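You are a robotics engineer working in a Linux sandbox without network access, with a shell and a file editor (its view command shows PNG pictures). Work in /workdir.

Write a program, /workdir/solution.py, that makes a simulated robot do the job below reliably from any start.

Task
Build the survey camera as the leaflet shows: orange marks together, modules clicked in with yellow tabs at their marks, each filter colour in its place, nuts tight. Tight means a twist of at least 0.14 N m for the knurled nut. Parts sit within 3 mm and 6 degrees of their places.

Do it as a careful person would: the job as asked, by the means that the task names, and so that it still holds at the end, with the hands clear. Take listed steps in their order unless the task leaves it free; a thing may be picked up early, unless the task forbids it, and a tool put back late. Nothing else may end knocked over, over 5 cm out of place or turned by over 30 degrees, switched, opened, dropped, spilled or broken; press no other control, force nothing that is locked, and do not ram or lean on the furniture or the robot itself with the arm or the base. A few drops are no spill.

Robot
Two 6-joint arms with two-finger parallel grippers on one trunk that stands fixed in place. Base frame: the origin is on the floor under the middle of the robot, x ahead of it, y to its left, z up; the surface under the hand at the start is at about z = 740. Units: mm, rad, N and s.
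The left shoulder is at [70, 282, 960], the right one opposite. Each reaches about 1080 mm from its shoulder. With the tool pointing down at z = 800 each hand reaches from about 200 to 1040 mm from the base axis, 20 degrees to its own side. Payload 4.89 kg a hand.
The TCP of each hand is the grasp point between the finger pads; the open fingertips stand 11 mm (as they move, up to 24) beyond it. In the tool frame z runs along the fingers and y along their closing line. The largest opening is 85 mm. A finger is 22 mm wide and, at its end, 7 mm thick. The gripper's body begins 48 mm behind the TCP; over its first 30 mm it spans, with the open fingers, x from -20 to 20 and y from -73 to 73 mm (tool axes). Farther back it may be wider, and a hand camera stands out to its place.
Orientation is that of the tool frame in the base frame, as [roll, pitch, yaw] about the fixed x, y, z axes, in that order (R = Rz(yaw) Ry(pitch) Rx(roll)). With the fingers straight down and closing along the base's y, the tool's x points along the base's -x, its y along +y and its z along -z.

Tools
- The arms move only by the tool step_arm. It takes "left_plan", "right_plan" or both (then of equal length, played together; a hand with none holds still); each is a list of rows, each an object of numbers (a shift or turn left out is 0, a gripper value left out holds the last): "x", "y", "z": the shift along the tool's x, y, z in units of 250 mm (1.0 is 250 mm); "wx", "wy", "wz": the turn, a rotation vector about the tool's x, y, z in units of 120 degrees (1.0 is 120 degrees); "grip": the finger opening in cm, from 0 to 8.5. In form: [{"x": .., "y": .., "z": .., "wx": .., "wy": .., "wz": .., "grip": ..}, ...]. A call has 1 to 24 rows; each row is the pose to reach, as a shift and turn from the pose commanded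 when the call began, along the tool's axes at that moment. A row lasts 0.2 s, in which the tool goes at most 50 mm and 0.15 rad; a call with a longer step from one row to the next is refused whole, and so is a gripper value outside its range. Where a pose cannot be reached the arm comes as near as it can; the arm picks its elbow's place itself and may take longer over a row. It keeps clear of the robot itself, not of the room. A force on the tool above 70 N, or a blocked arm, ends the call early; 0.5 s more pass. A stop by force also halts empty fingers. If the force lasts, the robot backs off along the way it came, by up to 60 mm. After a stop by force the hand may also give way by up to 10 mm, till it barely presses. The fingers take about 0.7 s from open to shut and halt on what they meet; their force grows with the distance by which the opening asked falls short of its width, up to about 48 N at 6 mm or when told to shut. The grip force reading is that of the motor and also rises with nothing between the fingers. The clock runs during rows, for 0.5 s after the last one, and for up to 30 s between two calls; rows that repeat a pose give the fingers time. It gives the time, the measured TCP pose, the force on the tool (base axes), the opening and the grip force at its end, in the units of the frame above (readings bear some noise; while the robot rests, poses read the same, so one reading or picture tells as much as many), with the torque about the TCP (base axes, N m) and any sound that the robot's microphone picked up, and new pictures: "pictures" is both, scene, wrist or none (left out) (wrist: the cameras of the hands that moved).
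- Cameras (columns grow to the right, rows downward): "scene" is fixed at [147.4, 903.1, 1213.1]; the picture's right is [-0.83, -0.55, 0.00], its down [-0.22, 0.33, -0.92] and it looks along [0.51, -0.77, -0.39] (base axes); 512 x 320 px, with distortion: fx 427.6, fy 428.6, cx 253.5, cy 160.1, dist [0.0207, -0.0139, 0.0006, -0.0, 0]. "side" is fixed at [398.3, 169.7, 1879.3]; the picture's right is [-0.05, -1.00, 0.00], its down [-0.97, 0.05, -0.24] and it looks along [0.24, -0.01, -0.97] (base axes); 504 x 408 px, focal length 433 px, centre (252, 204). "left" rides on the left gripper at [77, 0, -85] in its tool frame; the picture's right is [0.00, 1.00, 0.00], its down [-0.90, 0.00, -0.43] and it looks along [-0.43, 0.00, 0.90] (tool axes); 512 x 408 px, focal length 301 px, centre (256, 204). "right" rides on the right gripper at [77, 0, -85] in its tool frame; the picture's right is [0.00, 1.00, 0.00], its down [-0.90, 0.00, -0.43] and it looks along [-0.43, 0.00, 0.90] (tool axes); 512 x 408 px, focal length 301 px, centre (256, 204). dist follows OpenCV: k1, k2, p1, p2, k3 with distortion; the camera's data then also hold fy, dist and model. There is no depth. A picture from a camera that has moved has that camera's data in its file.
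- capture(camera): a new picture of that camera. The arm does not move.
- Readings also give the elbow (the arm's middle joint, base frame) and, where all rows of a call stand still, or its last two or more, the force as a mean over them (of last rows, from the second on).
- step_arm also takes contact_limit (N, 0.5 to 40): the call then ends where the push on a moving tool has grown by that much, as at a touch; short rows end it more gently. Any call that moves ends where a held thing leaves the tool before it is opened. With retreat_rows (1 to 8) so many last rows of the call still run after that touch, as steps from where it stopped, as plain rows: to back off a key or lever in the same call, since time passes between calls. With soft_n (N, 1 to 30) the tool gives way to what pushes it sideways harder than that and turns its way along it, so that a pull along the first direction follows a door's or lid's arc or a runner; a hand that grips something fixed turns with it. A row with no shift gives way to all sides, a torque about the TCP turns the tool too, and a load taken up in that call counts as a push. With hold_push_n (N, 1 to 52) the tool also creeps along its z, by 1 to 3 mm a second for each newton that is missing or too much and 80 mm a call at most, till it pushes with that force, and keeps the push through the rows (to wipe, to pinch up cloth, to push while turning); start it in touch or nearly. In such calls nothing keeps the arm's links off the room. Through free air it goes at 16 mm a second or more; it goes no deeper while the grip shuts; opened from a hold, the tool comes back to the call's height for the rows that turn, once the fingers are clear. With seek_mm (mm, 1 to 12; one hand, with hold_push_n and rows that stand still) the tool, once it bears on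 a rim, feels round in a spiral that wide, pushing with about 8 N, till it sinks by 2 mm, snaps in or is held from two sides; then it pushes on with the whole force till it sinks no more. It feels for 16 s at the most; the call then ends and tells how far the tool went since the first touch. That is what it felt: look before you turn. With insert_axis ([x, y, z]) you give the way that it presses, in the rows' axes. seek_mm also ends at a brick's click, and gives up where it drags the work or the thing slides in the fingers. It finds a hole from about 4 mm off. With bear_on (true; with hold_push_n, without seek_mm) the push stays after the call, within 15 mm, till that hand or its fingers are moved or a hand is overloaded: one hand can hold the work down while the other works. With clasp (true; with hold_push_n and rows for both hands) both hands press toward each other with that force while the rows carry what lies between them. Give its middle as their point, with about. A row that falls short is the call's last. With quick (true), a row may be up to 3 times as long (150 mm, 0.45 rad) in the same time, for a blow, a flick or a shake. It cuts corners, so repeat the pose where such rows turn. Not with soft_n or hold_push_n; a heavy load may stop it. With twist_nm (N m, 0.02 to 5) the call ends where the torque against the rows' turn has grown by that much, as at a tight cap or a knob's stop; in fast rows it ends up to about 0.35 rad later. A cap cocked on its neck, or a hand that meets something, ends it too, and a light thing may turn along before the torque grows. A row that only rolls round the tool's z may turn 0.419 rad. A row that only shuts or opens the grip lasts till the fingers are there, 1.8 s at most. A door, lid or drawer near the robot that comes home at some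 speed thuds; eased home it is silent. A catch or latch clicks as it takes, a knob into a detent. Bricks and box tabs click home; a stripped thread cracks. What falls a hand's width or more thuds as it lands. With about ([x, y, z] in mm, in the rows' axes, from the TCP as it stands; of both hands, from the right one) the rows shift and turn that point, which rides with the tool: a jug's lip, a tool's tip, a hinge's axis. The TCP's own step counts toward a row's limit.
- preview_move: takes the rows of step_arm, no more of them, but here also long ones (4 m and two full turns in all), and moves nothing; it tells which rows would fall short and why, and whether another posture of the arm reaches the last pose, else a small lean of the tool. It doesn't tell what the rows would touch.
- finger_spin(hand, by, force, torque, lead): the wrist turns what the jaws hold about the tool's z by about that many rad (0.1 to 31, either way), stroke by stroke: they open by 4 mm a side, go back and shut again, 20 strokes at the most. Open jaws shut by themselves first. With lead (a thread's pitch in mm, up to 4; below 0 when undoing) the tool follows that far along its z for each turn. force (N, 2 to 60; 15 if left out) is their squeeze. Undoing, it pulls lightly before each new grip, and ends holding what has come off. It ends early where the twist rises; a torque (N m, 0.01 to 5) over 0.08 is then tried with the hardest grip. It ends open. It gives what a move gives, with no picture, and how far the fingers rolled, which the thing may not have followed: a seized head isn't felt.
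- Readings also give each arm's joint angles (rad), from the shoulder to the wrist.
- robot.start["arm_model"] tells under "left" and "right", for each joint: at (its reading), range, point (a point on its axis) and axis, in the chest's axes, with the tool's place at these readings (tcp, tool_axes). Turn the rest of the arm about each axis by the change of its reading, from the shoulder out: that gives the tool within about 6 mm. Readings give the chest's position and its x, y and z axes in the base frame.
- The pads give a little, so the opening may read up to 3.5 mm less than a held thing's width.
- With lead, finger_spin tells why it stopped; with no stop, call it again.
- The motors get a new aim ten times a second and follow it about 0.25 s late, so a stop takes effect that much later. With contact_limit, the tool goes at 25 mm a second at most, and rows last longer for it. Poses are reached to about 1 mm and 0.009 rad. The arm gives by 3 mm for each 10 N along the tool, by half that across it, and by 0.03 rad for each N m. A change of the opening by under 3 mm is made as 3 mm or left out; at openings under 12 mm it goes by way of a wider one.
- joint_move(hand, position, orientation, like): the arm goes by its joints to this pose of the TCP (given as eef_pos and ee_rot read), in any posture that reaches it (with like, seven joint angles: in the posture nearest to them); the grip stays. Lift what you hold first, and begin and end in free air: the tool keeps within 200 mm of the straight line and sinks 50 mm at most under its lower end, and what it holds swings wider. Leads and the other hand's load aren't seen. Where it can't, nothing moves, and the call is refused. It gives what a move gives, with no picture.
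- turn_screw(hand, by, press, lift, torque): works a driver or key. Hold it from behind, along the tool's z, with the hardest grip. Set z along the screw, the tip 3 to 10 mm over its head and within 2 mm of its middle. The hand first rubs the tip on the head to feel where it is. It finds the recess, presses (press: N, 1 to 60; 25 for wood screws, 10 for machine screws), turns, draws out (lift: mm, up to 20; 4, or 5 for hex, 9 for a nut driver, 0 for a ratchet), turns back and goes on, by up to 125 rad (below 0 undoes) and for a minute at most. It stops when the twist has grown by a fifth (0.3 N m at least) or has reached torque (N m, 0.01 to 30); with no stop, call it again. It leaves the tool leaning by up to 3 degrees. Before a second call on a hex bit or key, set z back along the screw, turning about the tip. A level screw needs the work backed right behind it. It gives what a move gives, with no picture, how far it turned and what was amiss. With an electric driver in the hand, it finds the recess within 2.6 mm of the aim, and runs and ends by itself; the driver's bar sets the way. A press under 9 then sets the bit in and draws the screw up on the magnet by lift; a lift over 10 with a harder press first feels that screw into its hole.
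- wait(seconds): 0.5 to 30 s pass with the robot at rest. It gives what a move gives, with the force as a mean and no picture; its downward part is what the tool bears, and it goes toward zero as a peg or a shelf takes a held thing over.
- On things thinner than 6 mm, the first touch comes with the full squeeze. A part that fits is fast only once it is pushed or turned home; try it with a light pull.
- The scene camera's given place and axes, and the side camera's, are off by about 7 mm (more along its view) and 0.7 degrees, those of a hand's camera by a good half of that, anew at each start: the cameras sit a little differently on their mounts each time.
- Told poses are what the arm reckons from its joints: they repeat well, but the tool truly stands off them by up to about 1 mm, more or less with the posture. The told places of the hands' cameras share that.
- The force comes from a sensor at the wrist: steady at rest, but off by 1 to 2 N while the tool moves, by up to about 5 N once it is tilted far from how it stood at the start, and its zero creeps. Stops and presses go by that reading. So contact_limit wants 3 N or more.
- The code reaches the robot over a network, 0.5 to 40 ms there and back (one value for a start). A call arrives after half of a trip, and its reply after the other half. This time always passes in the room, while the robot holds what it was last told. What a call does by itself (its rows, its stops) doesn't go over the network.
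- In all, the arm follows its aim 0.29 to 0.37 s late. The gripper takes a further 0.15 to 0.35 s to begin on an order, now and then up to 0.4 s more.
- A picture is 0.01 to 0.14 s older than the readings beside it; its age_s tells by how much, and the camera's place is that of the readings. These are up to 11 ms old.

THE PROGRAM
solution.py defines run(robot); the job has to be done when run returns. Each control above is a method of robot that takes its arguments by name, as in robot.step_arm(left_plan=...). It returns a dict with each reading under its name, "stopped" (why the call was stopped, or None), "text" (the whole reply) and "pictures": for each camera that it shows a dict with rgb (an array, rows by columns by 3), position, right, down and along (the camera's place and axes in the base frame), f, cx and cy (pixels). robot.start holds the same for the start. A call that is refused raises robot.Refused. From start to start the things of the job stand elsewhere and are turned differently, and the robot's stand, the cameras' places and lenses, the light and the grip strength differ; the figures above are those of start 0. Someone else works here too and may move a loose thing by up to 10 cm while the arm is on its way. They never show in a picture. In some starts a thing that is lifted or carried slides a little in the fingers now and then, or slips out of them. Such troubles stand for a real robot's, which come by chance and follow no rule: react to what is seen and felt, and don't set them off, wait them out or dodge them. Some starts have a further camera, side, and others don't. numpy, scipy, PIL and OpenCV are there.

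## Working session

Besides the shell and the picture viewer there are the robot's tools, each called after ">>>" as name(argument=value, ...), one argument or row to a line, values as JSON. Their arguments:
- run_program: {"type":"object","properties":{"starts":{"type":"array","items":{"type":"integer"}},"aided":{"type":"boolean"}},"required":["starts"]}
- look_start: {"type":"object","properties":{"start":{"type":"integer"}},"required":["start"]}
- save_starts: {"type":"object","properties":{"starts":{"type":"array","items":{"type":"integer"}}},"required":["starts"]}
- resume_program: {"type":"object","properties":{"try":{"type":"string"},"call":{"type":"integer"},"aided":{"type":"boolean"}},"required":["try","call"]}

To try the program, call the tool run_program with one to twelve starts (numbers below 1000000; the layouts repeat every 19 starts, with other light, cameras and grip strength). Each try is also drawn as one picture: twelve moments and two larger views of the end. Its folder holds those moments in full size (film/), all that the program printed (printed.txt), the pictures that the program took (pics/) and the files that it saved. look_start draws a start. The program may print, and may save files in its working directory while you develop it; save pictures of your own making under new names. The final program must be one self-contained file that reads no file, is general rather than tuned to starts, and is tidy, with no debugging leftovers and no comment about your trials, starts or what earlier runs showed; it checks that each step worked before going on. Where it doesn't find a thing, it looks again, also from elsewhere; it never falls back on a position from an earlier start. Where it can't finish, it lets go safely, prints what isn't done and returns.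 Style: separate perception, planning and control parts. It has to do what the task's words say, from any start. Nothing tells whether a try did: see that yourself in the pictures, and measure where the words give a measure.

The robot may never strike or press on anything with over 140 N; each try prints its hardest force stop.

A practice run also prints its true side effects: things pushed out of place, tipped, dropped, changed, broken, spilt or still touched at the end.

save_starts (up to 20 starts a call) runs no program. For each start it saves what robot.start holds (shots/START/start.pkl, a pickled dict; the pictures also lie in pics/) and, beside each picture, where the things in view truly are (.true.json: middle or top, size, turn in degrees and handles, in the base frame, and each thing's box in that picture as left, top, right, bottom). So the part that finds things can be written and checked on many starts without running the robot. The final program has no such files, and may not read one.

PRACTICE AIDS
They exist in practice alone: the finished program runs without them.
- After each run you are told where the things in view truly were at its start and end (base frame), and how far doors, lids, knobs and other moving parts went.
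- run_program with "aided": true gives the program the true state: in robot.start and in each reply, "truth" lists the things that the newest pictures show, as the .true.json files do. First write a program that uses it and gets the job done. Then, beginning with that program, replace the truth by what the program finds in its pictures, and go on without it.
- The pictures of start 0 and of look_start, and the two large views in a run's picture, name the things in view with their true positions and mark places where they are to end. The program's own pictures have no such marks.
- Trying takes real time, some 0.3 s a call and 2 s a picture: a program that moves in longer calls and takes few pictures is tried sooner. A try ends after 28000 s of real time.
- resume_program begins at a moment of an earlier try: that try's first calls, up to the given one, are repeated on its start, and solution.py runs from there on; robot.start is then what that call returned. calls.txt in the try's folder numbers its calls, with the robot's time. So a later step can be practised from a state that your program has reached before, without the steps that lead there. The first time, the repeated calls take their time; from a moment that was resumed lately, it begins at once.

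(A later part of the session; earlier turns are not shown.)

```bash
cd /workdir; ls; wc -l src/*.py dev/*.py; cat src/a_geometry.py src/b_models.py
```

```text
__pycache__
dev
pics
runs
shots
solution.py
src
start0
v
   106 src/a_geometry.py
   361 src/b_models.py
   207 src/c_fit.py
   270 src/c_kfind.py
   174 src/c_scene.py
   321 src/d_plan.py
   115 src/f_control.py
   332 src/g_job.py
    20 dev/an.py
    40 dev/base.py
    24 dev/c1.py
    21 dev/cal.py
    40 dev/dbg.py
    22 dev/g1.py
    11 dev/g2.py
    37 dev/g3.py
    32 dev/g4.py
    97 dev/geo.py
    10 dev/ld.py
    37 dev/lib.py
    26 dev/m1.py
    37 dev/m2.py
    14 dev/m3.py
    23 dev/mech.py
     6 dev/mkscenes.py
    15 dev/mont.py
     7 dev/nutv.py
    31 dev/pal.py
    13 dev/pl.py
     5 dev/r1.py
    22 dev/rec.py
     5 dev/sh.py
    22 dev/slides.py
    13 dev/t1.py
    25 dev/t2.py
    13 dev/t3.py
    11 dev/t4.py
    23 dev/t5.py
    13 dev/t6.py
    13 dev/t7.py
    10 dev/t8.py
    16 dev/t9.py
    24 dev/tp.py
  2664 total
"""Builds the survey camera: board, six modules, six filter cups, cover, four nuts.

Lengths are in mm, angles in rad and forces in N. Poses are 4 x 4 matrices. A part's own frame
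has its origin in the middle of its underside and z up; on chassis, board and cover, x runs
along the length and the orange mark lies at negative x and y.
"""
import contextlib
import functools
import itertools
from dataclasses import dataclass, replace

import cv2
import numpy as np
from scipy import ndimage
from scipy.spatial.distance import cdist
from scipy.spatial.transform import Rotation

# ======================================================================================
# Geometry
# ======================================================================================

UP = np.array([0.0, 0.0, 1.0])


def wrap(angle):
    return (angle + np.pi) % (2 * np.pi) - np.pi


def direction(angle):
    return np.array([np.cos(angle), np.sin(angle)])


def make_pose(position=(0, 0, 0), rotation=None):
    pose = np.eye(4)
    pose[:3, 3] = position
    if rotation is not None:
        pose[:3, :3] = rotation
    return pose


def turn(rotvec):
    return cv2.Rodrigues(np.array(rotvec, float))[0]


def flat_pose(x, y, z=0.0, yaw=0.0):
    return make_pose((x, y, z), turn(UP * yaw))


def shifted(pose, shift):
    return make_pose(pose[:3, 3] + shift, pose[:3, :3])


def raised(pose, height):
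    return shifted(pose, UP * height)


def inverse(pose):
    return make_pose(-pose[:3, :3].T @ pose[:3, 3], pose[:3, :3].T)


def apply(pose, points):
    return np.asarray(points, float) @ pose[:3, :3].T + pose[:3, 3]


def yaw_of(pose):
    return float(np.arctan2(pose[1, 0], pose[0, 0]))


def yaw_between(a, b):
    return wrap(yaw_of(b) - yaw_of(a))


def lean_of(pose):
    """The angle between a part's z and the vertical."""
    return float(np.arccos(np.clip(pose[2, 2], -1, 1)))


def rotvec_between(a, b):
    """The turn from pose a to pose b, in the axes of a."""
    return Rotation.from_matrix(a[:3, :3].T @ b[:3, :3]).as_rotvec()


def apart(a, b):
    """The level distance between two poses."""
    return float(np.linalg.norm(a[:2, 3] - b[:2, 3]))


def tool_pose(position, heading, tilt=0.0):
    """Fingers down, the camera looking toward heading; a tilt swings the tips that way too."""
    return make_pose(position, turn(UP * heading) @ turn((0, -tilt, 0)) @ np.diag([-1.0, 1.0, -1.0]))


def heading_of(tool):
    return float(np.arctan2(-tool[0, 1], tool[1, 1]))


def tip_reach(gap):
    """How far the fingertips stand beyond the TCP at this opening."""
    return np.sqrt(57.0 ** 2 - (gap / 2 - 5.5) ** 2) - 32.6


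def finger_sections(gap):
    """A finger from its tip to the gripper's body: half width, inner and outer y, and z."""
    inner, tip = gap / 2, tip_reach(gap)
    return [(11, inner, inner + 7.5, tip), (11, inner, inner + 7.5, tip - 18), (11.5, inner, inner + 15, tip - 19),
            (13.5, inner, inner + 18, tip - 37), (19.5, inner, inner + 34, tip - 43), (19.5, 0, 73, -63)]

# ======================================================================================
# The kit: dimensions, the leaflet's plan, and the edges by which each part is recognised
# ======================================================================================

BENCH_Z = 740.0
TRAY_FLOOR = 8.0
TRAY_RIM = 16.0
SOCKETS = [(x, y) for y in (25.0, -25.0) for x in (-46.0, 0.0, 46.0)]
FILTER_ORDER = ['green', 'red', 'white', 'blue', 'yellow', 'purple']  # as SOCKETS
STUDS = [(-71.0, -41.0), (71.0, 41.0), (-71.0, 41.0), (71.0, -41.0)]
STUD_TOP = 46.0
TAB_ANGLE = np.radians(200)
BOARD_SEAT = 8.0       # heights over the chassis' underside
MODULE_SEAT = 10.0
CUP_SEAT = 14.0
COVER_SEAT = 12.0
NUT_SEAT = 37.0
THREAD_PITCH = 0.8

# Hues, as the logarithms of red over green and of blue over green.
BENCH_HUE = (-0.30, 0.20)
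TRAY_HUE = (0.62, -0.08)
FILTER_HUES = {'green': (-0.66, -0.47), 'red': (0.92, -0.05), 'white': (0.0, 0.0),
               'blue': (-0.37, 0.54), 'yellow': (0.19, -1.15), 'purple': (0.35, 0.58)}
# Every paint in the scene: its hue, how far that varies, and its least and greatest brightness.
PAINTS = {'bench': (BENCH_HUE, 0.09, -0.7, 0.6), 'tray': (TRAY_HUE, 0.12, -0.5, 1.2),
          'dark': ((0.0, 0.0), 0.16, -9.0, -0.3), 'board': ((-0.55, 0.6), 0.2, -1.2, 0.0),
          **{name: (hue, 0.1 if name == 'white' else 0.2, -0.1 if name == 'white' else -0.9, 1.5)
             for name, hue in FILTER_HUES.items()}}

# How the colour changes on crossing an edge outward, as weights of red, green and blue.
ANY = (0.0, 0.0, 0.0)
BRIGHTER = (0.58, 0.58, 0.58)
DARKER = (-0.58, -0.58, -0.58)
BLUER = (0.0, 0.3, 0.95)
REDDER = (0.97, 0.2, 0.0)
LESS_RED = (-0.55, 0.35, 0.75)
LESS_WHITE = (0.0, -0.7, -0.7)
LESS_YELLOW = (-0.3, -0.8, 0.5)


def circle(x, y, radius, count=24, hole=False):
    """An outline: level points with their outward normals."""
    normals = direction(np.arange(count) * 2 * np.pi / count).T
    return np.array([x, y]) + radius * normals, -normals if hole else normals


def rectangle(length, width, corner=0.0, spacing=6.0, corner_count=0, x=0.0, hole=False):
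    points, normals = [], []
    for side in range(4):
        out, half = (length / 2, width / 2) if side % 2 == 0 else (width / 2, length / 2)
        count = max(1, round(2 * (half - corner) / spacing))
        along = ((np.arange(count) + 0.5) / count * 2 - 1) * (half - corner)
        arc = direction((np.arange(corner_count) + 0.5) / max(corner_count, 1) * np.pi / 2).T
        spin = turn(UP * side * np.pi / 2)[:2, :2].T
        points += [np.c_[np.full(count, out), along] @ spin,
                   ([out - corner, half - corner] + corner * arc) @ spin]
        normals += [np.tile([1.0, 0.0], (count, 1)) @ spin, arc @ spin]
    return np.vstack(points) + [x, 0], np.vstack(normals) * (-1 if hole else 1)


def rim(outline, low, high, eye, colour, only=None):
    """Edge samples (point, tangent, normal, colour) of an upright wall seen from eye: its foot
    where it faces the eye, else its top. only keeps the 'near' or the 'far' ones."""
    points, normals = outline
    near = np.sum((eye[:2] - points) * normals, axis=1) > 0
    zero = np.zeros(len(points))
    rows = np.c_[points, np.where(near, low, high), -normals[:, 1], normals[:, 0], zero,
                 normals, zero, np.tile(colour, (len(points), 1))]
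    return rows if only is None else rows[near == (only == 'near')]


def flanks(x, y, radius, low, high, eye, colour, count=5):
    """Edge samples of the two straight sides of an upright cylinder."""
    offset = eye[:2] - (x, y)
    distance = np.linalg.norm(offset)
    if distance < 0.2 * abs(eye[2]) + radius:
        return np.empty((0, 12))
    bearing, spread = np.arctan2(offset[1], offset[0]), np.arccos(radius / distance)
    normals = direction(bearing + np.array([-spread, spread])).T
    return np.array([[*((x, y) + radius * n), z, *UP, *n, 0, *colour]
                     for n in normals for z in np.linspace(low, high, count)])


def clear_of(rows, cylinders, eye, either_side=False):
    """The samples that no upright cylinder (x, y, radius, low, high) hides or, with
    either_side, stands behind."""
    if len(cylinders) == 0 or len(rows) == 0:
        return rows
    cylinders = np.asarray(cylinders, float)
    ray = eye - rows[:, :3]
    slope = (ray[:, :2] / ray[:, 2:])[:, None]
    offset = rows[:, None, :2] - cylinders[:, :2]
    low, high = cylinders[:, 3] - rows[:, 2:3], cylinders[:, 4] - rows[:, 2:3]
    if not either_side:
        low = np.maximum(low, 0.0)
    rise = -np.sum(offset * slope, axis=2) / (np.sum(slope ** 2, axis=2) + 1e-9)
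    rise = np.minimum(np.maximum(rise, low), high)
    hit = (np.linalg.norm(offset + rise[..., None] * slope, axis=2) < cylinders[:, 2]) & (high > low)
    return rows[~hit.any(axis=1)]


POSTS = [(x, y, r, 0, top) for x, y in STUDS for r, top in ((5.0, 35.0), (3.2, STUD_TOP + 0.5))]
CONNECTOR = [(x, 0, 5.0, 2, 13.4) for x in np.linspace(-20, 20, 9)]
HANDLE = [(x, 0, 9.0, 25, 37.5) for x in np.linspace(-19, 19, 7)]
LENS_BLOCK = [(0, y, 7.3, 8, 20) for y in (-4, 0, 4)]


def chassis_rim_edges(eye):
    rows = [rim(rectangle(166, 106, 10, 5, 3), 11.7, 11.7, eye, DARKER),
            rim(rectangle(160.2, 100.2, 15, 6, hole=True), 11.7, 11.7, eye, DARKER, 'near')]
    return np.vstack([clear_of(np.vstack(rows), POSTS, eye)]
                     + [flanks(x, y, 4.5, 14, 30, eye, ANY) for x, y in STUDS])


def chassis_edges(eye):
    ribs = [rim(rectangle(4.2, 79.5, spacing=8, x=x), 6.8, 6.8, eye, DARKER, 'near') for x in (-52, 0, 52)]
    return np.vstack([chassis_rim_edges(eye), clear_of(np.vstack(ribs), POSTS, eye)])


def board_edges(eye):
    rows = [rim(rectangle(128, 86, 4, 5), 0.3, 2, eye, REDDER)]
    for x, y in SOCKETS:
        rows += [rim(circle(x, y, 16.0), 2, 5.7, eye, BLUER),
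                 rim(circle(x, y, 13.3, hole=True), 2, 5.7, eye, BLUER)]
    return np.vstack([clear_of(np.vstack(rows), CONNECTOR, eye),
                      rim(rectangle(47.8, 7.9, spacing=3), 13.5, 13.5, eye, DARKER)])


def module_edges(eye):
    tab = apply(flat_pose(0, 0, 0, TAB_ANGLE), (13.0, 0, 0))
    base = rim(circle(0, 0, 12.6, 36), 0.3, 7.7, eye, BRIGHTER)
    block = rim(rectangle(13.1, 20.8, 6.5, 2.5, 4), 19.4, 19.4, eye, ANY, 'far')
    points, normals = rectangle(2.0, 6.4, spacing=1.6, x=12.8)
    spin = turn(UP * TAB_ANGLE)[:2, :2].T
    marker = rim((points @ spin, normals @ spin), 5.9, 8.3, eye, LESS_YELLOW)
    return np.vstack([clear_of(base, LENS_BLOCK + [(tab[0], tab[1], 3.4, 5, 8.5)], eye, True),
                      clear_of(block, [(0, 0, 13.2, 0, 8.2)], eye, True),
                      clear_of(marker, LENS_BLOCK + [(0, 0, 11.5, 0, 8)], eye)])


def cup_edges(eye):
    body = np.vstack([rim(circle(0, 0, 15.8, 32), 0.3, 18.3, eye, ANY),
                      rim(circle(0, 0, 15.8, 32), 18.3, 18.3, eye, DARKER, 'near')])
    return np.vstack([clear_of(body, [(0, 0, 12.8, 19, 24)], eye),
                      rim(circle(0, 0, 8.35), 24.5, 24.5, eye, BRIGHTER),
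                      flanks(0, 0, 15.7, 4, 15, eye, ANY, 3)])


def cover_edges(eye):
    rows = [rim(rectangle(166.2, 106.2, 10.2, 6, 2), 25, 25, eye, LESS_WHITE)]
    rows += [rim(circle(x, y, 13.0, hole=True), 25, 25, eye, LESS_WHITE) for x, y in SOCKETS]
    rows += [rim(circle(x, y, 2.8, 8, hole=True), 25, 25, eye, LESS_WHITE) for x, y in STUDS]
    return clear_of(np.vstack(rows), HANDLE, eye)


def nut_edges(eye):
    return np.vstack([rim(circle(0, 0, 8.7, 28), 3.4, 10.9, eye, BRIGHTER),
                      rim(circle(0, 0, 2.75, 8), 11.7, 11.7, eye, BRIGHTER)])


def wall_edges(length):
    """The outer face of a tray's wall, which runs along y and looks toward x."""
    along = np.arange(12 - length / 2, length / 2 - 12, 8.0)
    outline = np.c_[0 * along, along], np.tile([1.0, 0.0], (len(along), 1))
    return lambda eye: rim(outline, 0, TRAY_RIM, eye, LESS_RED)


def lifted(edges, height):
    """The edges of a part that lies this much above the frame's origin."""
    return lambda eye: edges(eye - UP * height) + height * np.eye(12)[2]


def block(length, width, corner, low, high, paint, x=0.0, y=0.0):
    """An upright solid with round corners or, with no paint, a hollow in the blocks before it."""
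    return length, width, corner, low, high, paint, x, y


def pegs(places, radius, low, high, paint):
    return [block(2 * radius, 2 * radius, radius, low, high, paint, x, y) for x, y in places]


MIDDLE = [(0, 0)]
BLOCKS = {
    'chassis': [block(166, 106, 10, 0, 12, 'white'), block(160, 100, 7, 4, 12, None)]
    + pegs(STUDS, 4.5, 4, 34, 'dark') + pegs(STUDS, 2.5, 34, STUD_TOP, 'white'),
    'board': [block(128, 86, 4, 0, 2, 'board'), block(48, 8, 0, 2, 13.5, 'white')]
    + pegs(SOCKETS, 16, 2, 6, 'dark') + pegs(SOCKETS, 13.3, 2, 6, None),
    'cover': [block(166, 106, 10, 0, 25, 'white'), block(50, 14.5, 2, 25, 37, 'white')] + pegs(SOCKETS, 13, 0, 25, None),
    'module': pegs(MIDDLE, 12.6, 0, 8, 'dark') + [block(13.1, 20.8, 6.5, 8, 20, 'dark')],
    'filter cup': pegs(MIDDLE, 15.8, 0, 18, 'own') + pegs(MIDDLE, 12.8, 18, 24, 'own') + pegs(MIDDLE, 8.4, 23, 24, 'dark'),
    'nut': pegs(MIDDLE, 7.5, 0, 12, 'dark') + pegs(MIDDLE, 8.7, 2, 11, 'dark'),
}


@functools.lru_cache(maxsize=None)
def skin_of(name, colour):
    """A part's surface as faces of 1 mm cubes, in no order: points, normals and paints."""
    low = np.array([-85, -55, -1]) + 0.5
    x, y, z = np.meshgrid(*(np.arange(count) + first for count, first in zip((170, 110, 48), low)),
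                          indexing='ij', sparse=True)
    solid = np.full((170, 110, 48), -1)
    for length, width, corner, foot, top, paint, mid_x, mid_y in BLOCKS[name]:
        beyond = np.hypot(np.maximum(abs(x - mid_x) - length / 2 + corner, 0),
                          np.maximum(abs(y - mid_y) - width / 2 + corner, 0))
        number = list(PAINTS).index(colour if paint == 'own' else paint) if paint else -1
        solid[(beyond <= corner) & (z > foot) & (z < top)] = number
    faces = []
    for axis, sign in itertools.product(range(3), (1, -1)):
        cells = np.argwhere((solid >= 0) & (np.roll(solid, -sign, axis) < 0))
        normals = np.tile(sign * np.eye(3)[axis], (len(cells), 1))
        faces.append(np.c_[low + cells + normals / 2, normals, solid[tuple(cells.T)]])
    faces = np.random.default_rng(0).permutation(np.vstack(faces))
    return faces[:, :3], faces[:, 3:6], faces[:, 6].astype(int)


def discs(points, radius, top):
    return [(x, y, radius, top) for x, y in points]


def slab(length, width, top, radius=8.0):
    """Discs that fill a rectangle."""
    xs, ys = (np.linspace(radius - size / 2, size / 2 - radius, int(size / radius)) for size in (length, width))
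    return discs(itertools.product(xs, ys), radius, top)


@dataclass(frozen=True)
class Grip:
    """Where the fingers take a part: x, y and the height of their tips in its frame, the width
    there, and the tool's heading in that frame (None where the part is round). drawback counts
    against the grip. A makeshift one serves only to fetch the part out of a tight place, for
    which the fingers may stand aside of its middle."""
    x: float
    y: float
    tips: float
    width: float
    heading: float = None
    drawback: float = 0.0
    makeshift: bool = False
    aside: float = 0.0


@dataclass(frozen=True, eq=False)
class Kind:
    """A kind of part. face is the height of most of its edges; body, what it takes up, as discs
    (x, y, radius, top); mark, the places of its orange mark; entry, the height over its seat at
    which it begins to mate; guide, the edges by which the next part is aimed at it."""
    name: str
    edges: object
    height: float
    face: float
    body: list
    grips: list
    entry: float = 0.0
    mark: list = None
    guide: object = None

    @property
    def round(self):
        return len(self.body) == 1 and self.grips[0].heading is None

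    @property
    def radius(self):
        return max(np.hypot(x, y) + radius for x, y, radius, _ in self.body)


END_WALLS = [Grip(x, y, 6.5, 3.0, np.pi / 2) for x in (-81.5, 81.5) for y in (-12, 12)]
SIDE_WALLS = [Grip(x, y, 6.5, 3.0, 0.0) for x in (-26, 26) for y in (-51.5, 51.5)]
CHASSIS = Kind('chassis', chassis_edges, STUD_TOP, 11.7,
               slab(166, 106, 12) + discs(STUDS, 4.5, 34) + discs(STUDS, 2.5, STUD_TOP),
               END_WALLS + SIDE_WALLS, mark=[(-23, -46, 4), (-23, -48, 4), (-23, -53, 7), (-23, -51.5, 12)])
BOARD = Kind('board', board_edges, 13.5, 3.0, slab(128, 86, 5.7) + discs([c[:2] for c in CONNECTOR], 4, 13.5),
             [Grip(0, 0, 7.0, 8.0, 0.0), Grip(0, 0, 7.0, 48.0, np.pi / 2, 20)], 10.0, [(-23, -39, 2), (-23, -40, 2)])
COVER = Kind('cover', cover_edges, 37.0, 25.0, slab(166, 106, 25) + discs([c[:2] for c in HANDLE], 7, 37),
             [Grip(0, 0, 27.5, 14.5, 0.0), Grip(0, 0, 27.5, 50.0, np.pi / 2, 20)], 13.0, [(-23, -46, 25), (-23, -48, 25)])
MODULE = Kind('module', module_edges, 20.0, 9.0, [(0, 0, 13.0, 20)],
              [Grip(0, 0, 9.5, 14.0, np.pi / 2)] + [Grip(0, 0, 2.0, 25.5, None, 10, True, x) for x in (-4, 4)], 4.0)
CUP = Kind('filter cup', cup_edges, 24.0, 12.0, [(0, 0, 16.0, 24)], [Grip(0, 0, 10.0, 31.5), Grip(0, 0, 19.0, 25.0, None, 30, True)], 5.0)
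NUT = Kind('nut', nut_edges, 12.0, 7.0, [(0, 0, 8.8, 12)],
           [Grip(0, 0, 3.0, 17.2), Grip(0, 0, 9.1, 17.2, None, 90, True)]
           + [Grip(0, 0, 3.0, 17.2, None, 10, True, x) for x in (-5, 5)], 9.0)


@dataclass(eq=False)
class Part:
    """A part as it was seen. score tells how well its edges fitted, and mark how plainly the
    mark showed that tells its way round."""
    kind: Kind
    pose: np.ndarray
    score: float = 1.0
    mark: float = 1.0
    colour: str = ''

    @property
    def name(self):
        return f'{self.colour} {self.kind.name}'.strip()

    @property
    def place(self):
        return self.pose[:2, 3]

    @property
    def skin(self):
        return skin_of(self.kind.name, self.colour)

    def discs(self):
        """What the part takes up in the room, as discs (x, y, radius, top)."""
        body = np.array(self.kind.body, float)
        tops = apply(self.pose, body[:, [0, 1, 3]])
        return np.c_[tops[:, :2], body[:, 2], tops[:, 2]]


@dataclass(frozen=True)
class Step:
    """One part of the leaflet, with its seat in the frame of the chassis."""
    kind: Kind
    x: float
    y: float
    z: float
    colour: str = ''

    @property
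    def name(self):
        return f'{self.colour} {self.kind.name} at ({self.x:.0f}, {self.y:.0f})'.strip()

    def seat(self, chassis):
        return chassis @ flat_pose(self.x, self.y, self.z)


LEAFLET = ([Step(BOARD, 0, 0, BOARD_SEAT)]
           + [Step(MODULE, x, y, MODULE_SEAT) for x, y in SOCKETS]
           + [Step(CUP, x, y, CUP_SEAT, colour) for (x, y), colour in zip(SOCKETS, FILTER_ORDER)]
           + [Step(COVER, 0, 0, COVER_SEAT)]
           + [Step(NUT, x, y, NUT_SEAT) for x, y in STUDS])


def assembly_kind(done):
    """The chassis as it looks, and as it can be gripped, with these steps done."""
    body = CHASSIS.body + [(step.x + x, step.y + y, radius, step.z + top)
                           for step in done for x, y, radius, top in step.kind.body]
    fitted = [(step.x, step.y, step.kind.radius + 0.5, 0, step.z + step.kind.height)
              for step in done if step.kind.mark is None]
    kinds = {step.kind for step in done}
    if COVER in kinds:
        return replace(CHASSIS, body=body, face=COVER_SEAT + COVER.face,
                       edges=lambda eye: clear_of(lifted(cover_edges, COVER_SEAT)(eye), fitted, eye),
                       grips=[replace(grip, tips=grip.tips + COVER_SEAT) for grip in COVER.grips],
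                       mark=[(x, y, z + COVER_SEAT) for x, y, z in COVER.mark])
    if BOARD not in kinds:
        return CHASSIS

    def frame(eye):
        return clear_of(chassis_rim_edges(eye), fitted, eye)

    def board(eye):
        return clear_of(lifted(board_edges, BOARD_SEAT)(eye), POSTS + fitted, eye)

    filled = sum(step.kind is CUP for step in done) == len(SOCKETS)
    return replace(CHASSIS, body=body, grips=END_WALLS, edges=lambda eye: np.vstack([frame(eye), board(eye)]),
                   guide=frame if filled else board, mark=CHASSIS.mark + [(x, y, z + BOARD_SEAT) for x, y, z in BOARD.mark])
```

```bash
cd /workdir; cat src/c_fit.py src/c_kfind.py
```

```text
# ======================================================================================
# Perception: pictures, and fitting a part's edges to them
# ======================================================================================

CAMERA_ON_TOOL = make_pose((77, 0, -85), turn((0, -np.arcsin(0.43), 0)) @ turn(UP * np.pi / 2))


def nudge(change):
    """The small motion given by three shifts and a rotation vector."""
    return make_pose(change[:3], turn(change[3:]))


def tones_of(rgb):
    """The two hue values and the logarithm of the brightness."""
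    logs = np.log(rgb + 4)
    return np.stack([logs[..., 0] - logs[..., 1], logs[..., 2] - logs[..., 1], np.log(rgb.mean(axis=-1) + 4)], -1)


def sort_colours(rgb):
    """A picture's tones, with the light's cast and strength taken out (the bench has brightness
    0), and the masks of bench and tray."""
    tones = tones_of(cv2.GaussianBlur(rgb, (0, 0), 0.8))
    sparse = tones[::4, ::4].reshape(-1, 3)
    sparse = sparse[sparse[:, 2] > np.percentile(sparse[:, 2], 90) - 1.0]
    casts = np.vstack([(sparse - tone)[np.linalg.norm(sparse[:, :2] - tone[:2], axis=1) < 0.17]
                       for tone in ((*BENCH_HUE, 0.0), (*TRAY_HUE, 0.35))])
    tones -= np.median(casts, axis=0) if len(casts) > 100 else (0, 0, np.median(sparse[:, 2]))
    bench = (np.linalg.norm(tones[..., :2] - BENCH_HUE, axis=2) < 0.14) & (np.abs(tones[..., 2]) < 0.55)
    tray = (np.linalg.norm(tones[..., :2] - TRAY_HUE, axis=2) < 0.24) & (tones[..., 2] > -0.6)
    return tones, bench.astype(np.float32), tray.astype(np.float32)


class View:
    """A picture of a hand camera. mount is how the camera truly sits, from its told place."""

    def __init__(self, picture, gap, mount):
        self.rgb = np.asarray(picture['rgb'], np.float32)
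        self.tones, self.bench, self.tray = sort_colours(self.rgb)
        self.focal = float(picture['f'])
        self.centre = np.array([picture['cx'], picture['cy']], float)
        axes = np.column_stack([picture[key] for key in ('right', 'down', 'along')])
        self.told = make_pose(picture['position'], Rotation.from_matrix(axes).as_matrix())
        self.tool = self.told @ inverse(CAMERA_ON_TOOL)
        self.gap = gap
        self.hidden = np.zeros(self.rgb.shape[:2], np.uint8)
        self.set_mount(mount)
        self._hide_fingers()

    def set_mount(self, mount):
        self.mount = mount
        self.pose = self.told @ mount
        self.eye = self.pose[:3, 3]

    def project(self, points, pose=None):
        pose = self.pose if pose is None else pose
        local = (points - pose[:3, 3]) @ pose[:3, :3]
        return self.centre + self.focal * local[..., :2] / np.maximum(local[..., 2:], 1.0)

    def ground(self, pixels, z):
        """Where the rays through these pixels meet the level z."""
        plane = (np.asarray(pixels, float) - self.centre) / self.focal
        rays = np.concatenate([plane, np.ones_like(plane[..., :1])], axis=-1) @ self.pose[:3, :3].T
        return self.eye + rays * (z - self.eye[2]) / np.minimum(rays[..., 2:], -1e-3)

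    def sample(self, pixels, image=None):
        pixels = np.asarray(pixels, np.float32)
        grid = pixels.reshape(len(pixels), -1, 2)
        image = self.rgb if image is None else image
        values = cv2.remap(image, grid, None, cv2.INTER_LINEAR, borderMode=cv2.BORDER_REPLICATE)
        return values.reshape(pixels.shape[:-1] + image.shape[2:])

    def at(self, points, image):
        """What an image of this view holds at points of the room."""
        return self.sample(self.project(np.asarray(points, float)), image)

    def shows(self, pixels, hidden=None):
        hidden = self.hidden if hidden is None else hidden
        size = np.array(hidden.shape[::-1])
        index = np.clip(np.round(pixels), 0, size - 1).astype(int)
        return np.all((pixels > 3) & (pixels < size - 4), axis=-1) & (hidden[index[..., 1], index[..., 0]] == 0)

    def paint(self, mask, points):
        """Marks the convex hull of these points of the room in a mask."""
        hull = cv2.convexHull(np.round(self.project(points)).astype(np.int32))
        cv2.fillConvexPoly(mask, hull, 1)

    def _hide_fingers(self):
        for side in (-1, 1):
            corners = [[(s * (half + 1.2), side * y, z + 1.2) for s in (-1, 1) for y in (near - 1, far + 1.5)]
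                       for half, near, far, z in finger_sections(self.gap)]
            for lower, upper in zip(corners, corners[1:]):
                self.paint(self.hidden, apply(self.tool, lower + upper))


@dataclass
class Match:
    """Edge samples of a part, and the edges found for them in one view."""
    view: View
    points: np.ndarray
    pixels: np.ndarray
    normals: np.ndarray
    found: np.ndarray

    def misfit(self, pose, camera=None):
        return np.sum((self.view.project(apply(pose, self.points), camera) - self.pixels) * self.normals, axis=1)


def match_edges(view, edges, pose, reach, hidden=None):
    """Searches reach pixels to either side of each edge sample for the picture's edge."""
    rows = edges(apply(inverse(pose), view.eye))
    pixels = view.project(apply(pose, rows[:, :3]))
    keep = view.shows(pixels, hidden)
    rows, pixels = rows[keep], pixels[keep]
    if len(rows) == 0:
        return Match(view, rows[:, :3], pixels, pixels, np.zeros(0, bool))
    along, outward = (view.project(apply(pose, rows[:, :3] + 0.1 * rows[:, k:k + 3])) - pixels for k in (3, 6))
    along /= np.linalg.norm(along, axis=1, keepdims=True) + 1e-12
    normals = np.c_[along[:, 1], -along[:, 0]]
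    normals *= np.where(np.sum(normals * outward, axis=1) < 0, -1, 1)[:, None]

    step, border = 0.5, 4
    count = int(np.ceil(reach / step)) + border
    offsets = np.arange(-count, count + 1) * step
    line = pixels[:, None] + offsets[:, None] * normals[:, None]
    profile = sum(view.sample(line + k * along[:, None]) for k in (-1, 0, 1)) / 3
    slope = ndimage.gaussian_filter1d(profile, 1.3, axis=1, order=1) / step
    strength = np.where(rows[:, 9:].any(axis=1)[:, None], np.einsum('nsc,nc->ns', slope, rows[:, 9:]),
                        np.linalg.norm(slope, axis=2))
    before, here, after = (strength[:, border + k:len(offsets) - border + k] for k in (-1, 0, 1))
    offsets = offsets[border:-border]
    peaks = np.where((here >= before) & (here > after), here, 0) * np.exp(-(offsets / reach) ** 2)
    best = (np.arange(len(rows)), peaks.argmax(axis=1))
    curve = np.minimum(before[best] - 2 * here[best] + after[best], -1e-6)
    offset = offsets[best[1]] + step * np.clip(0.5 * (before[best] - after[best]) / curve, -1, 1)
    found = (peaks[best] > 0) & (here[best] > 2.5 + 0.02 * profile.mean(axis=(1, 2)))
    return Match(view, rows[:, :3], pixels + offset[:, None] * normals, normals, found)


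def robust_step(misfit, spread, scale):
    """The change of parameters that best removes misfit(change), sparing outliers.
    spread tells how far each parameter may be expected to change."""
    spread = np.asarray(spread, float)
    change = np.zeros(len(spread))
    base = misfit(change)
    probes = np.diag(spread * 1e-3)
    slopes = np.column_stack([(misfit(probe) - base) * 1e3 for probe in probes])
    for _ in range(6):
        weights = 1 / (1 + ((base + slopes @ change) / scale) ** 2) ** 2
        weighted = slopes.T * weights
        change = -np.linalg.solve(weighted @ slopes + np.eye(len(spread)) * scale ** 2, weighted @ base)
    return change * spread


@dataclass
class Fit:
    """A part's pose, the share of its edges that were found there, and how many were in view."""
    pose: np.ndarray
    score: float
    count: int


SLIDE = (5, 5, 0, 0, 0, 0)            # what a fit may change, along and about the part's axes
SLIDE_TURN = (5, 5, 0, 0, 0, 0.2)
LEVEL = (5, 5, 3, 0, 0, 0.2)
FREE = (5, 5, 3, 0.05, 0.05, 0.2)


def fit_pose(views, edges, pose, freedom=SLIDE_TURN, reaches=(6, 4, 2.5, 2), hidden=None):
    free = np.flatnonzero(freedom)
    basis = np.eye(6)[free]
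    for reach in reaches:
        matches = [match_edges(view, edges, pose, reach, hidden) for view in views]
        if sum(m.found.sum() for m in matches) < 6:
            return Fit(pose, 0.0, sum(len(m.found) for m in matches))

        def misfit(change):
            moved = pose @ nudge(change @ basis)
            return np.concatenate([m.misfit(moved)[m.found] for m in matches])

        pose = pose @ nudge(robust_step(misfit, np.take(freedom, free), max(0.8, 0.45 * reach)) @ basis)
    agree = np.concatenate([m.found & (np.abs(m.misfit(pose)) < 0.8) for m in matches])
    return Fit(pose, float(agree.mean()), len(agree))


def fit_mount(views, edges, poses, mount):
    """Finds the camera's mount and a level part's pose together, from views all round the part.
    poses are where each view alone puts it."""
    spread = np.r_[4, 4, 4, 0.01, 0.01, 0.01, 10, 10, 5, 0.2]
    pose = poses[0]
    for scale in (20, 2, 1.2, 0.8, 0.8):
        matches = [match_edges(view, edges, own, 2.5) for view, own in zip(views, poses)]

        def moved(change):
            return mount @ nudge(change[:6]), pose @ flat_pose(*change[6:])

        def misfit(change):
            camera, part = moved(change)
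            return np.concatenate([m.misfit(part, m.view.told @ camera)[m.found] for m in matches])

        mount, pose = moved(robust_step(misfit, spread, scale))
        if scale < 2:
            poses = [pose] * len(views)
            for view in views:
                view.set_mount(mount)
    scores = [np.mean(m.found & (np.abs(m.misfit(pose)) < 0.8)) if len(m.found) else 0.0 for m in matches]
    return mount, Fit(pose, float(min(scores)), sum(len(m.found) for m in matches))


# ======================================================================================
# Perception: finding the parts in a picture
# ======================================================================================

PLAIN_MARK = 0.25    # an orange mark that shows this plainly is beyond doubt
PLAIN_TAB = 0.08


class Grid:
    """Square cells on the bench, as the pixels of a picture from straight above."""

    def __init__(self, low, high, step):
        self.low, self.step = np.asarray(low, float), step
        self.shape = tuple(int(n) + 1 for n in (np.asarray(high) - self.low) / step)

    def place(self, cells):
        return self.low + np.asarray(cells) * self.step

    def cell(self, places):
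        cells = np.round((np.asarray(places)[..., :2] - self.low) / self.step).astype(int)
        return tuple(np.moveaxis(np.clip(cells, 0, np.subtract(self.shape, 1)), -1, 0))

    def points(self, z):
        places = self.place(np.moveaxis(np.indices(self.shape), 0, -1))
        return np.dstack([places, np.full(self.shape, z)])

    def pixels(self, view, z):
        """Where the view shows each cell at this level, and whether it does so, steeply enough."""
        points = self.points(z)
        pixels = view.project(points)
        steep = np.linalg.norm(points[..., :2] - view.eye[:2], axis=2) < 1.5 * (view.eye[2] - z)
        return pixels, view.shows(pixels) & steep


def peaks_of(image, spacing, floor):
    """The cells that top their surroundings, highest first."""
    size = 2 * int(spacing) + 1
    cells = np.argwhere((image == cv2.dilate(image, np.ones((size, size), np.uint8))) & (image > floor))
    taken, peaks = np.zeros(image.shape, np.uint8), []
    for cell in cells[np.argsort(-image[tuple(cells.T)])]:
        if not taken[tuple(cell)]:
            peaks.append(cell)
            cv2.circle(taken, (int(cell[1]), int(cell[0])), size, 1, -1)
    return peaks


def ring(pose, radius, z, count=24):
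    return apply(pose, np.c_[circle(0, 0, radius, count)[0], np.full(count, z)])


def ground_round(view, points):
    """The shares of bench and of tray among those of the points that the view shows."""
    points = points[view.shows(view.project(points))]
    return (view.at(points, view.bench).mean(), view.at(points, view.tray).mean()) if len(points) else (0.0, 0.0)


def stood_on_ground(view, pose, points, bench_z):
    """The pose, slid along the line of sight onto the bench or tray that shows at these points
    of the part's frame; None where something else lies round it."""
    bench, tray = ground_round(view, apply(pose, points))
    if bench + tray < 0.45:
        return None
    z = bench_z + (TRAY_FLOOR if tray > 2.2 * bench else 0.0)
    return shifted(pose, view.ground(view.project(pose[:3, 3]), z) - pose[:3, 3])


def turned_to_mark(view, kind, fit):
    """A chassis, board or cover with its ends told apart by the orange mark."""
    def orange(pose):
        spots = np.array(kind.mark, float)
        here, left, right = (view.at(apply(pose, spots + (x, 0, 0)), view.tones) @ (0.7, -0.7, 0) for x in (0, -13, 13))
        seen = view.shows(view.project(apply(pose, spots)))
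        return float(np.max(seen * np.minimum(here - np.maximum(left, right), here - 0.2)))

    poses = [fit.pose, fit.pose @ flat_pose(0, 0, 0, np.pi)]
    marks = [max(orange(pose), 0.0) for pose in poses]
    return Part(kind, poses[int(np.argmax(marks))], fit.score, abs(marks[0] - marks[1]))


def edge_field(view, grid, z):
    """For each cell, the direction of the edge that crosses it, as cosine and sine of twice its angle."""
    pixels, seen = grid.pixels(view, z)
    top = view.sample(pixels, np.log(cv2.GaussianBlur(view.rgb, (0, 0), 0.8) + 20))
    dx, dy = (cv2.Sobel(top, cv2.CV_32F, 1 - k, k) / 8 for k in (1, 0))
    double = np.dstack([np.sum(dx * dx - dy * dy, axis=2), np.sum(2 * dx * dy, axis=2)])
    double /= np.linalg.norm(double, axis=2, keepdims=True) + 0.05 ** 2
    return cv2.GaussianBlur(double * seen[..., None], (0, 0), 0.8)


def likely_poses(view, kind, grid, z):
    """Where the edges of a long part could lie in the view, best first."""
    rows = kind.edges(np.array([0, 0, 1e4]))
    half = int(kind.radius / grid.step) + 2
    field = edge_field(view, grid, z + kind.face)
    yaws = np.radians(np.arange(0, 180, 4))
    agreement = np.zeros((len(yaws),) + grid.shape, np.float32)
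    for yaw, total in zip(yaws, agreement):
        cells = np.round(apply(flat_pose(0, 0, 0, yaw), rows[:, :3])[:, :2] / grid.step).astype(int) + half
        angles = 2 * (np.arctan2(rows[:, 7], rows[:, 6]) + yaw)
        for channel, weights in enumerate(direction(angles) / len(rows)):
            stencil = np.zeros((2 * half + 1,) * 2, np.float32)
            np.add.at(stencil, tuple(cells.T), weights)
            total += cv2.filter2D(field[..., channel], -1, stencil, borderType=cv2.BORDER_CONSTANT)
    return [flat_pose(*grid.place(cell), z, yaws[agreement[:, cell[0], cell[1]].argmax()])
            for cell in peaks_of(agreement.max(axis=0), 3, 0.15)[:5]]


def fit_long_part(view, kind, pose, freedom=SLIDE_TURN, share=0.45):
    """The chassis, board or cover near this pose, if the view shows that share of it there."""
    fit = fit_pose([view], kind.edges, pose, freedom, (8, 5, 3, 2))
    enough = fit.count > share * len(kind.edges(UP * 1e4))
    return turned_to_mark(view, kind, fit) if enough and fit.score > 0.55 else None


def find_long_part(view, kind, centre, span, bench_z, freedom=SLIDE_TURN):
    """The chassis, the board or the cover, if it lies within span of the centre."""
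    grid = Grid(centre - span - kind.radius, centre + span + kind.radius, 2.5)
    surround = hull_of(kind, np.eye(4), 0.0, 17.0)
    poses = [stood_on_ground(view, pose, surround, bench_z)
             for pose in likely_poses(view, kind, grid, bench_z + TRAY_FLOOR / 2)]
    parts = [fit_long_part(view, kind, pose, freedom) for pose in poses if pose is not None]
    return max(filter(None, parts), key=lambda part: part.score, default=None)


def refind_long_part(view, part, bench_z):
    """A chassis, board or cover seen anew, where it was or near by; None if it doesn't show."""
    seen = fit_long_part(view, part.kind, part.pose, share=0.35)
    if seen is None or seen.score < 0.7:
        found = [seen, find_long_part(view, part.kind, part.place, 115, bench_z)]
        seen = max(filter(None, found), key=lambda other: other.score, default=None)
    if seen is None:
        return None
    if seen.mark < PLAIN_MARK:
        same_way = abs(yaw_between(seen.pose, part.pose)) < np.pi / 2
        seen = replace(seen, pose=seen.pose @ flat_pose(0, 0, 0, 0 if same_way else np.pi),
                       mark=part.mark * (apart(seen.pose, part.pose) < 10))
    if part.kind.guide:
        seen.pose = fit_pose([view], part.kind.guide, seen.pose, reaches=(3, 2, 2)).pose
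    return seen


def filter_colour(view, points):
    """The filter colour that shows at all these points, or None."""
    hues = view.at(points, view.tones)
    hue = np.median(hues, axis=0)
    colour = min(FILTER_HUES, key=lambda name: np.linalg.norm(hue[:2] - FILTER_HUES[name]))
    even = np.mean(np.linalg.norm(hues[:, :2] - hue[:2], axis=1) < 0.2 + 0.15 * np.linalg.norm(hue[:2]))
    bright = hue[2] > (0.1 if colour == 'white' else -0.85)
    plain = np.linalg.norm(hue[:2] - FILTER_HUES[colour]) < min(0.35, np.linalg.norm(hue[:2] - BENCH_HUE),
                                                                np.linalg.norm(hue[:2] - TRAY_HUE))
    return colour if even > 0.7 and bright and plain else None


def yellow_at(view, points):
    tones = view.at(points, view.tones)
    return np.maximum(-tones[:, 1] - 0.3 - 0.5 * np.maximum(tones[:, 0] - 0.3, 0), 0) * (tones[:, 2] > -1.0)


def tab_of(view, pose):
    """The yaw that a module's yellow tab gives it, and how plainly the tab shows. A tab that
    doesn't show is behind the lens."""
    angles = yaw_of(pose) + np.arange(72) * 2 * np.pi / 72
    yellow = np.max([yellow_at(view, ring(pose, radius, 7.6, 72)) for radius in (11.8, 12.8, 13.8)], axis=0)
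    yellow = ndimage.gaussian_filter1d(yellow, 2.0, mode='wrap')
    away = pose[:2, 3] - view.eye[:2]
    angle = angles[yellow.argmax()] if yellow.max() > 0.03 else np.arctan2(away[1], away[0])
    return angle - TAB_ANGLE, float(yellow.max())


def darkness(view, points, level=-0.3):
    return np.mean(view.at(points, view.tones)[:, 2] < level)


def fit_small_part(view, kind, pose):
    """The module, cup or nut near this pose, if the view shows one there."""
    per_pixel = np.linalg.norm(view.eye - pose[:3, 3]) / view.focal
    reaches = (max(3.0, 4.5 / per_pixel), max(2.5, 2.5 / per_pixel), 2)
    if kind is MODULE:
        pose = flat_pose(*pose[:3, 3], tab_of(view, pose)[0])
        pose = fit_pose([view], kind.edges, pose, SLIDE, reaches[:2]).pose
        pose = flat_pose(*pose[:3, 3], tab_of(view, pose)[0])
        fit = fit_pose([view], kind.edges, pose, SLIDE_TURN, reaches[1:])
        part = Part(kind, fit.pose, fit.score, tab_of(view, fit.pose)[1])
        body = ring(fit.pose, 10.3, 6.0)
        looks_right = darkness(view, body) > 0.25 and sum(ground_round(view, body)) < 0.35
    else:
        fit = fit_pose([view], kind.edges, pose, SLIDE, reaches)
        top = np.vstack([ring(fit.pose, 10.3, 24), ring(fit.pose, 13.6, 18.3)])
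        part = Part(kind, fit.pose, fit.score, colour=filter_colour(view, top) if kind is CUP else '')
        looks_right = part.colour if kind is CUP else (
            darkness(view, ring(fit.pose, 6.5, 8.0)) > 0.5 and sum(ground_round(view, ring(fit.pose, 14.5, 7.0))) > 0.6)
    whole = view.shows(view.project(ring(fit.pose, kind.radius, kind.face))).mean() > 0.8
    return part if looks_right and whole and fit.score > 0.55 else None


def patches_under(mask, area, step):
    """The connected patches of a mask of cells that are smaller than this area."""
    labels = ndimage.label(mask)[0]
    return mask & (np.bincount(labels.ravel()) * step ** 2 < area)[labels]


def blobs(view, grid, z, known):
    """The places, at level z, of the small patches that are neither bench, tray nor a known part."""
    ground = (np.maximum(view.bench, view.tray) > 0).astype(np.uint8)
    ground = cv2.morphologyEx(ground, cv2.MORPH_OPEN, np.ones((3, 3), np.uint8))
    for part in known:
        view.paint(ground, hull_of(part.kind, part.pose, part.kind.face))
    pixels, seen = grid.pixels(view, z)
    things = (view.sample(pixels, ground) == 0) | patches_under(view.sample(pixels, view.tray) > 0.5, 1400, grid.step)
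    things = (things | patches_under(~things, 200, grid.step)) & seen
    depth = cv2.GaussianBlur(cv2.distanceTransform(things.astype(np.uint8), cv2.DIST_L2, 5), (0, 0), 1.0) * grid.step
    return [np.r_[grid.place(cell), z] for cell in peaks_of(depth, 7 / grid.step, 5.0) if depth[tuple(cell)] < 22]


def hull_of(kind, pose, height=None, margin=0.0):
    """Points round a part's body, up to this height."""
    body = np.array(kind.body)
    rays = direction(np.arange(24) * np.pi / 12).T
    outer = body[np.argmax(body[:, :2] @ rays.T + body[:, 2:3], axis=0)]
    outline = outer[:, :2] + (outer[:, 2:3] + margin) * rays
    return apply(pose, [(x, y, z) for x, y in outline for z in (0, kind.height if height is None else height)])


def identify(view, pixel, z):
    """The small part that stands at level z and shows round this pixel, or None."""
    best = None
    for shift in ((0, 0), (2.5, 0), (-2.5, 0), (0, 2.5), (0, -2.5)):
        for kind, height in ((CUP, CUP.face), (CUP, CUP.height), (MODULE, MODULE.face), (NUT, NUT.face)):
            place = view.ground(pixel, z + height)[:2] + shift
            part = fit_small_part(view, kind, flat_pose(*place, z))
            if part and (best is None or (part.kind is CUP, part.score) > (best.kind is CUP, best.score)):
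                best = part
        if best and best.score > 0.8:
            break
    return best


def find_small_parts(view, centre, span, bench_z, known=()):
    """The modules, cups and nuts that stand within span of the centre."""
    found = []
    for point in blobs(view, Grid(centre - span, centre + span, 1.2), bench_z + 12, known):
        if any(np.linalg.norm(view.project(point) - view.project(apply(part.pose, UP * 12)))
               * np.linalg.norm(view.eye - point) / view.focal < part.kind.radius for part in found):
            continue
        ground = stood_on_ground(view, make_pose(point), ring(np.eye(4), 24, 0), bench_z)
        if ground is None:
            continue
        part = identify(view, view.project(point), ground[2, 3])
        if part and all(apart(part.pose, other.pose) > 12 for other in found):
            found.append(part)
    return found


def shows_fitted(view, step, chassis):
    """Whether the view shows a step's part in its seat, the right way round."""
    seat = step.seat(chassis)
    if not view.shows(view.project(apply(seat, UP * step.kind.face))):
        return False
    if step.kind is NUT:
        return darkness(view, ring(seat, 6.5, 8.0), -0.1) > 0.6
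    if step.kind is MODULE:
        yaw, plainness = tab_of(view, seat)
        board_shows = np.mean(view.at(ring(seat, 7.0, 0.0), view.tones)[:, 1] > 0.3) > 0.3
        return not board_shows and (plainness < PLAIN_TAB or abs(wrap(yaw - yaw_of(seat))) < 0.3)
    part = fit_long_part(view, step.kind, seat) if step.kind.mark else fit_small_part(view, step.kind, seat)
    if part is None or apart(part.pose, seat) > 3.0 or part.colour != step.colour:
        return False
    return step.kind is CUP or part.mark < PLAIN_MARK or abs(yaw_between(part.pose, seat)) < 0.1
```

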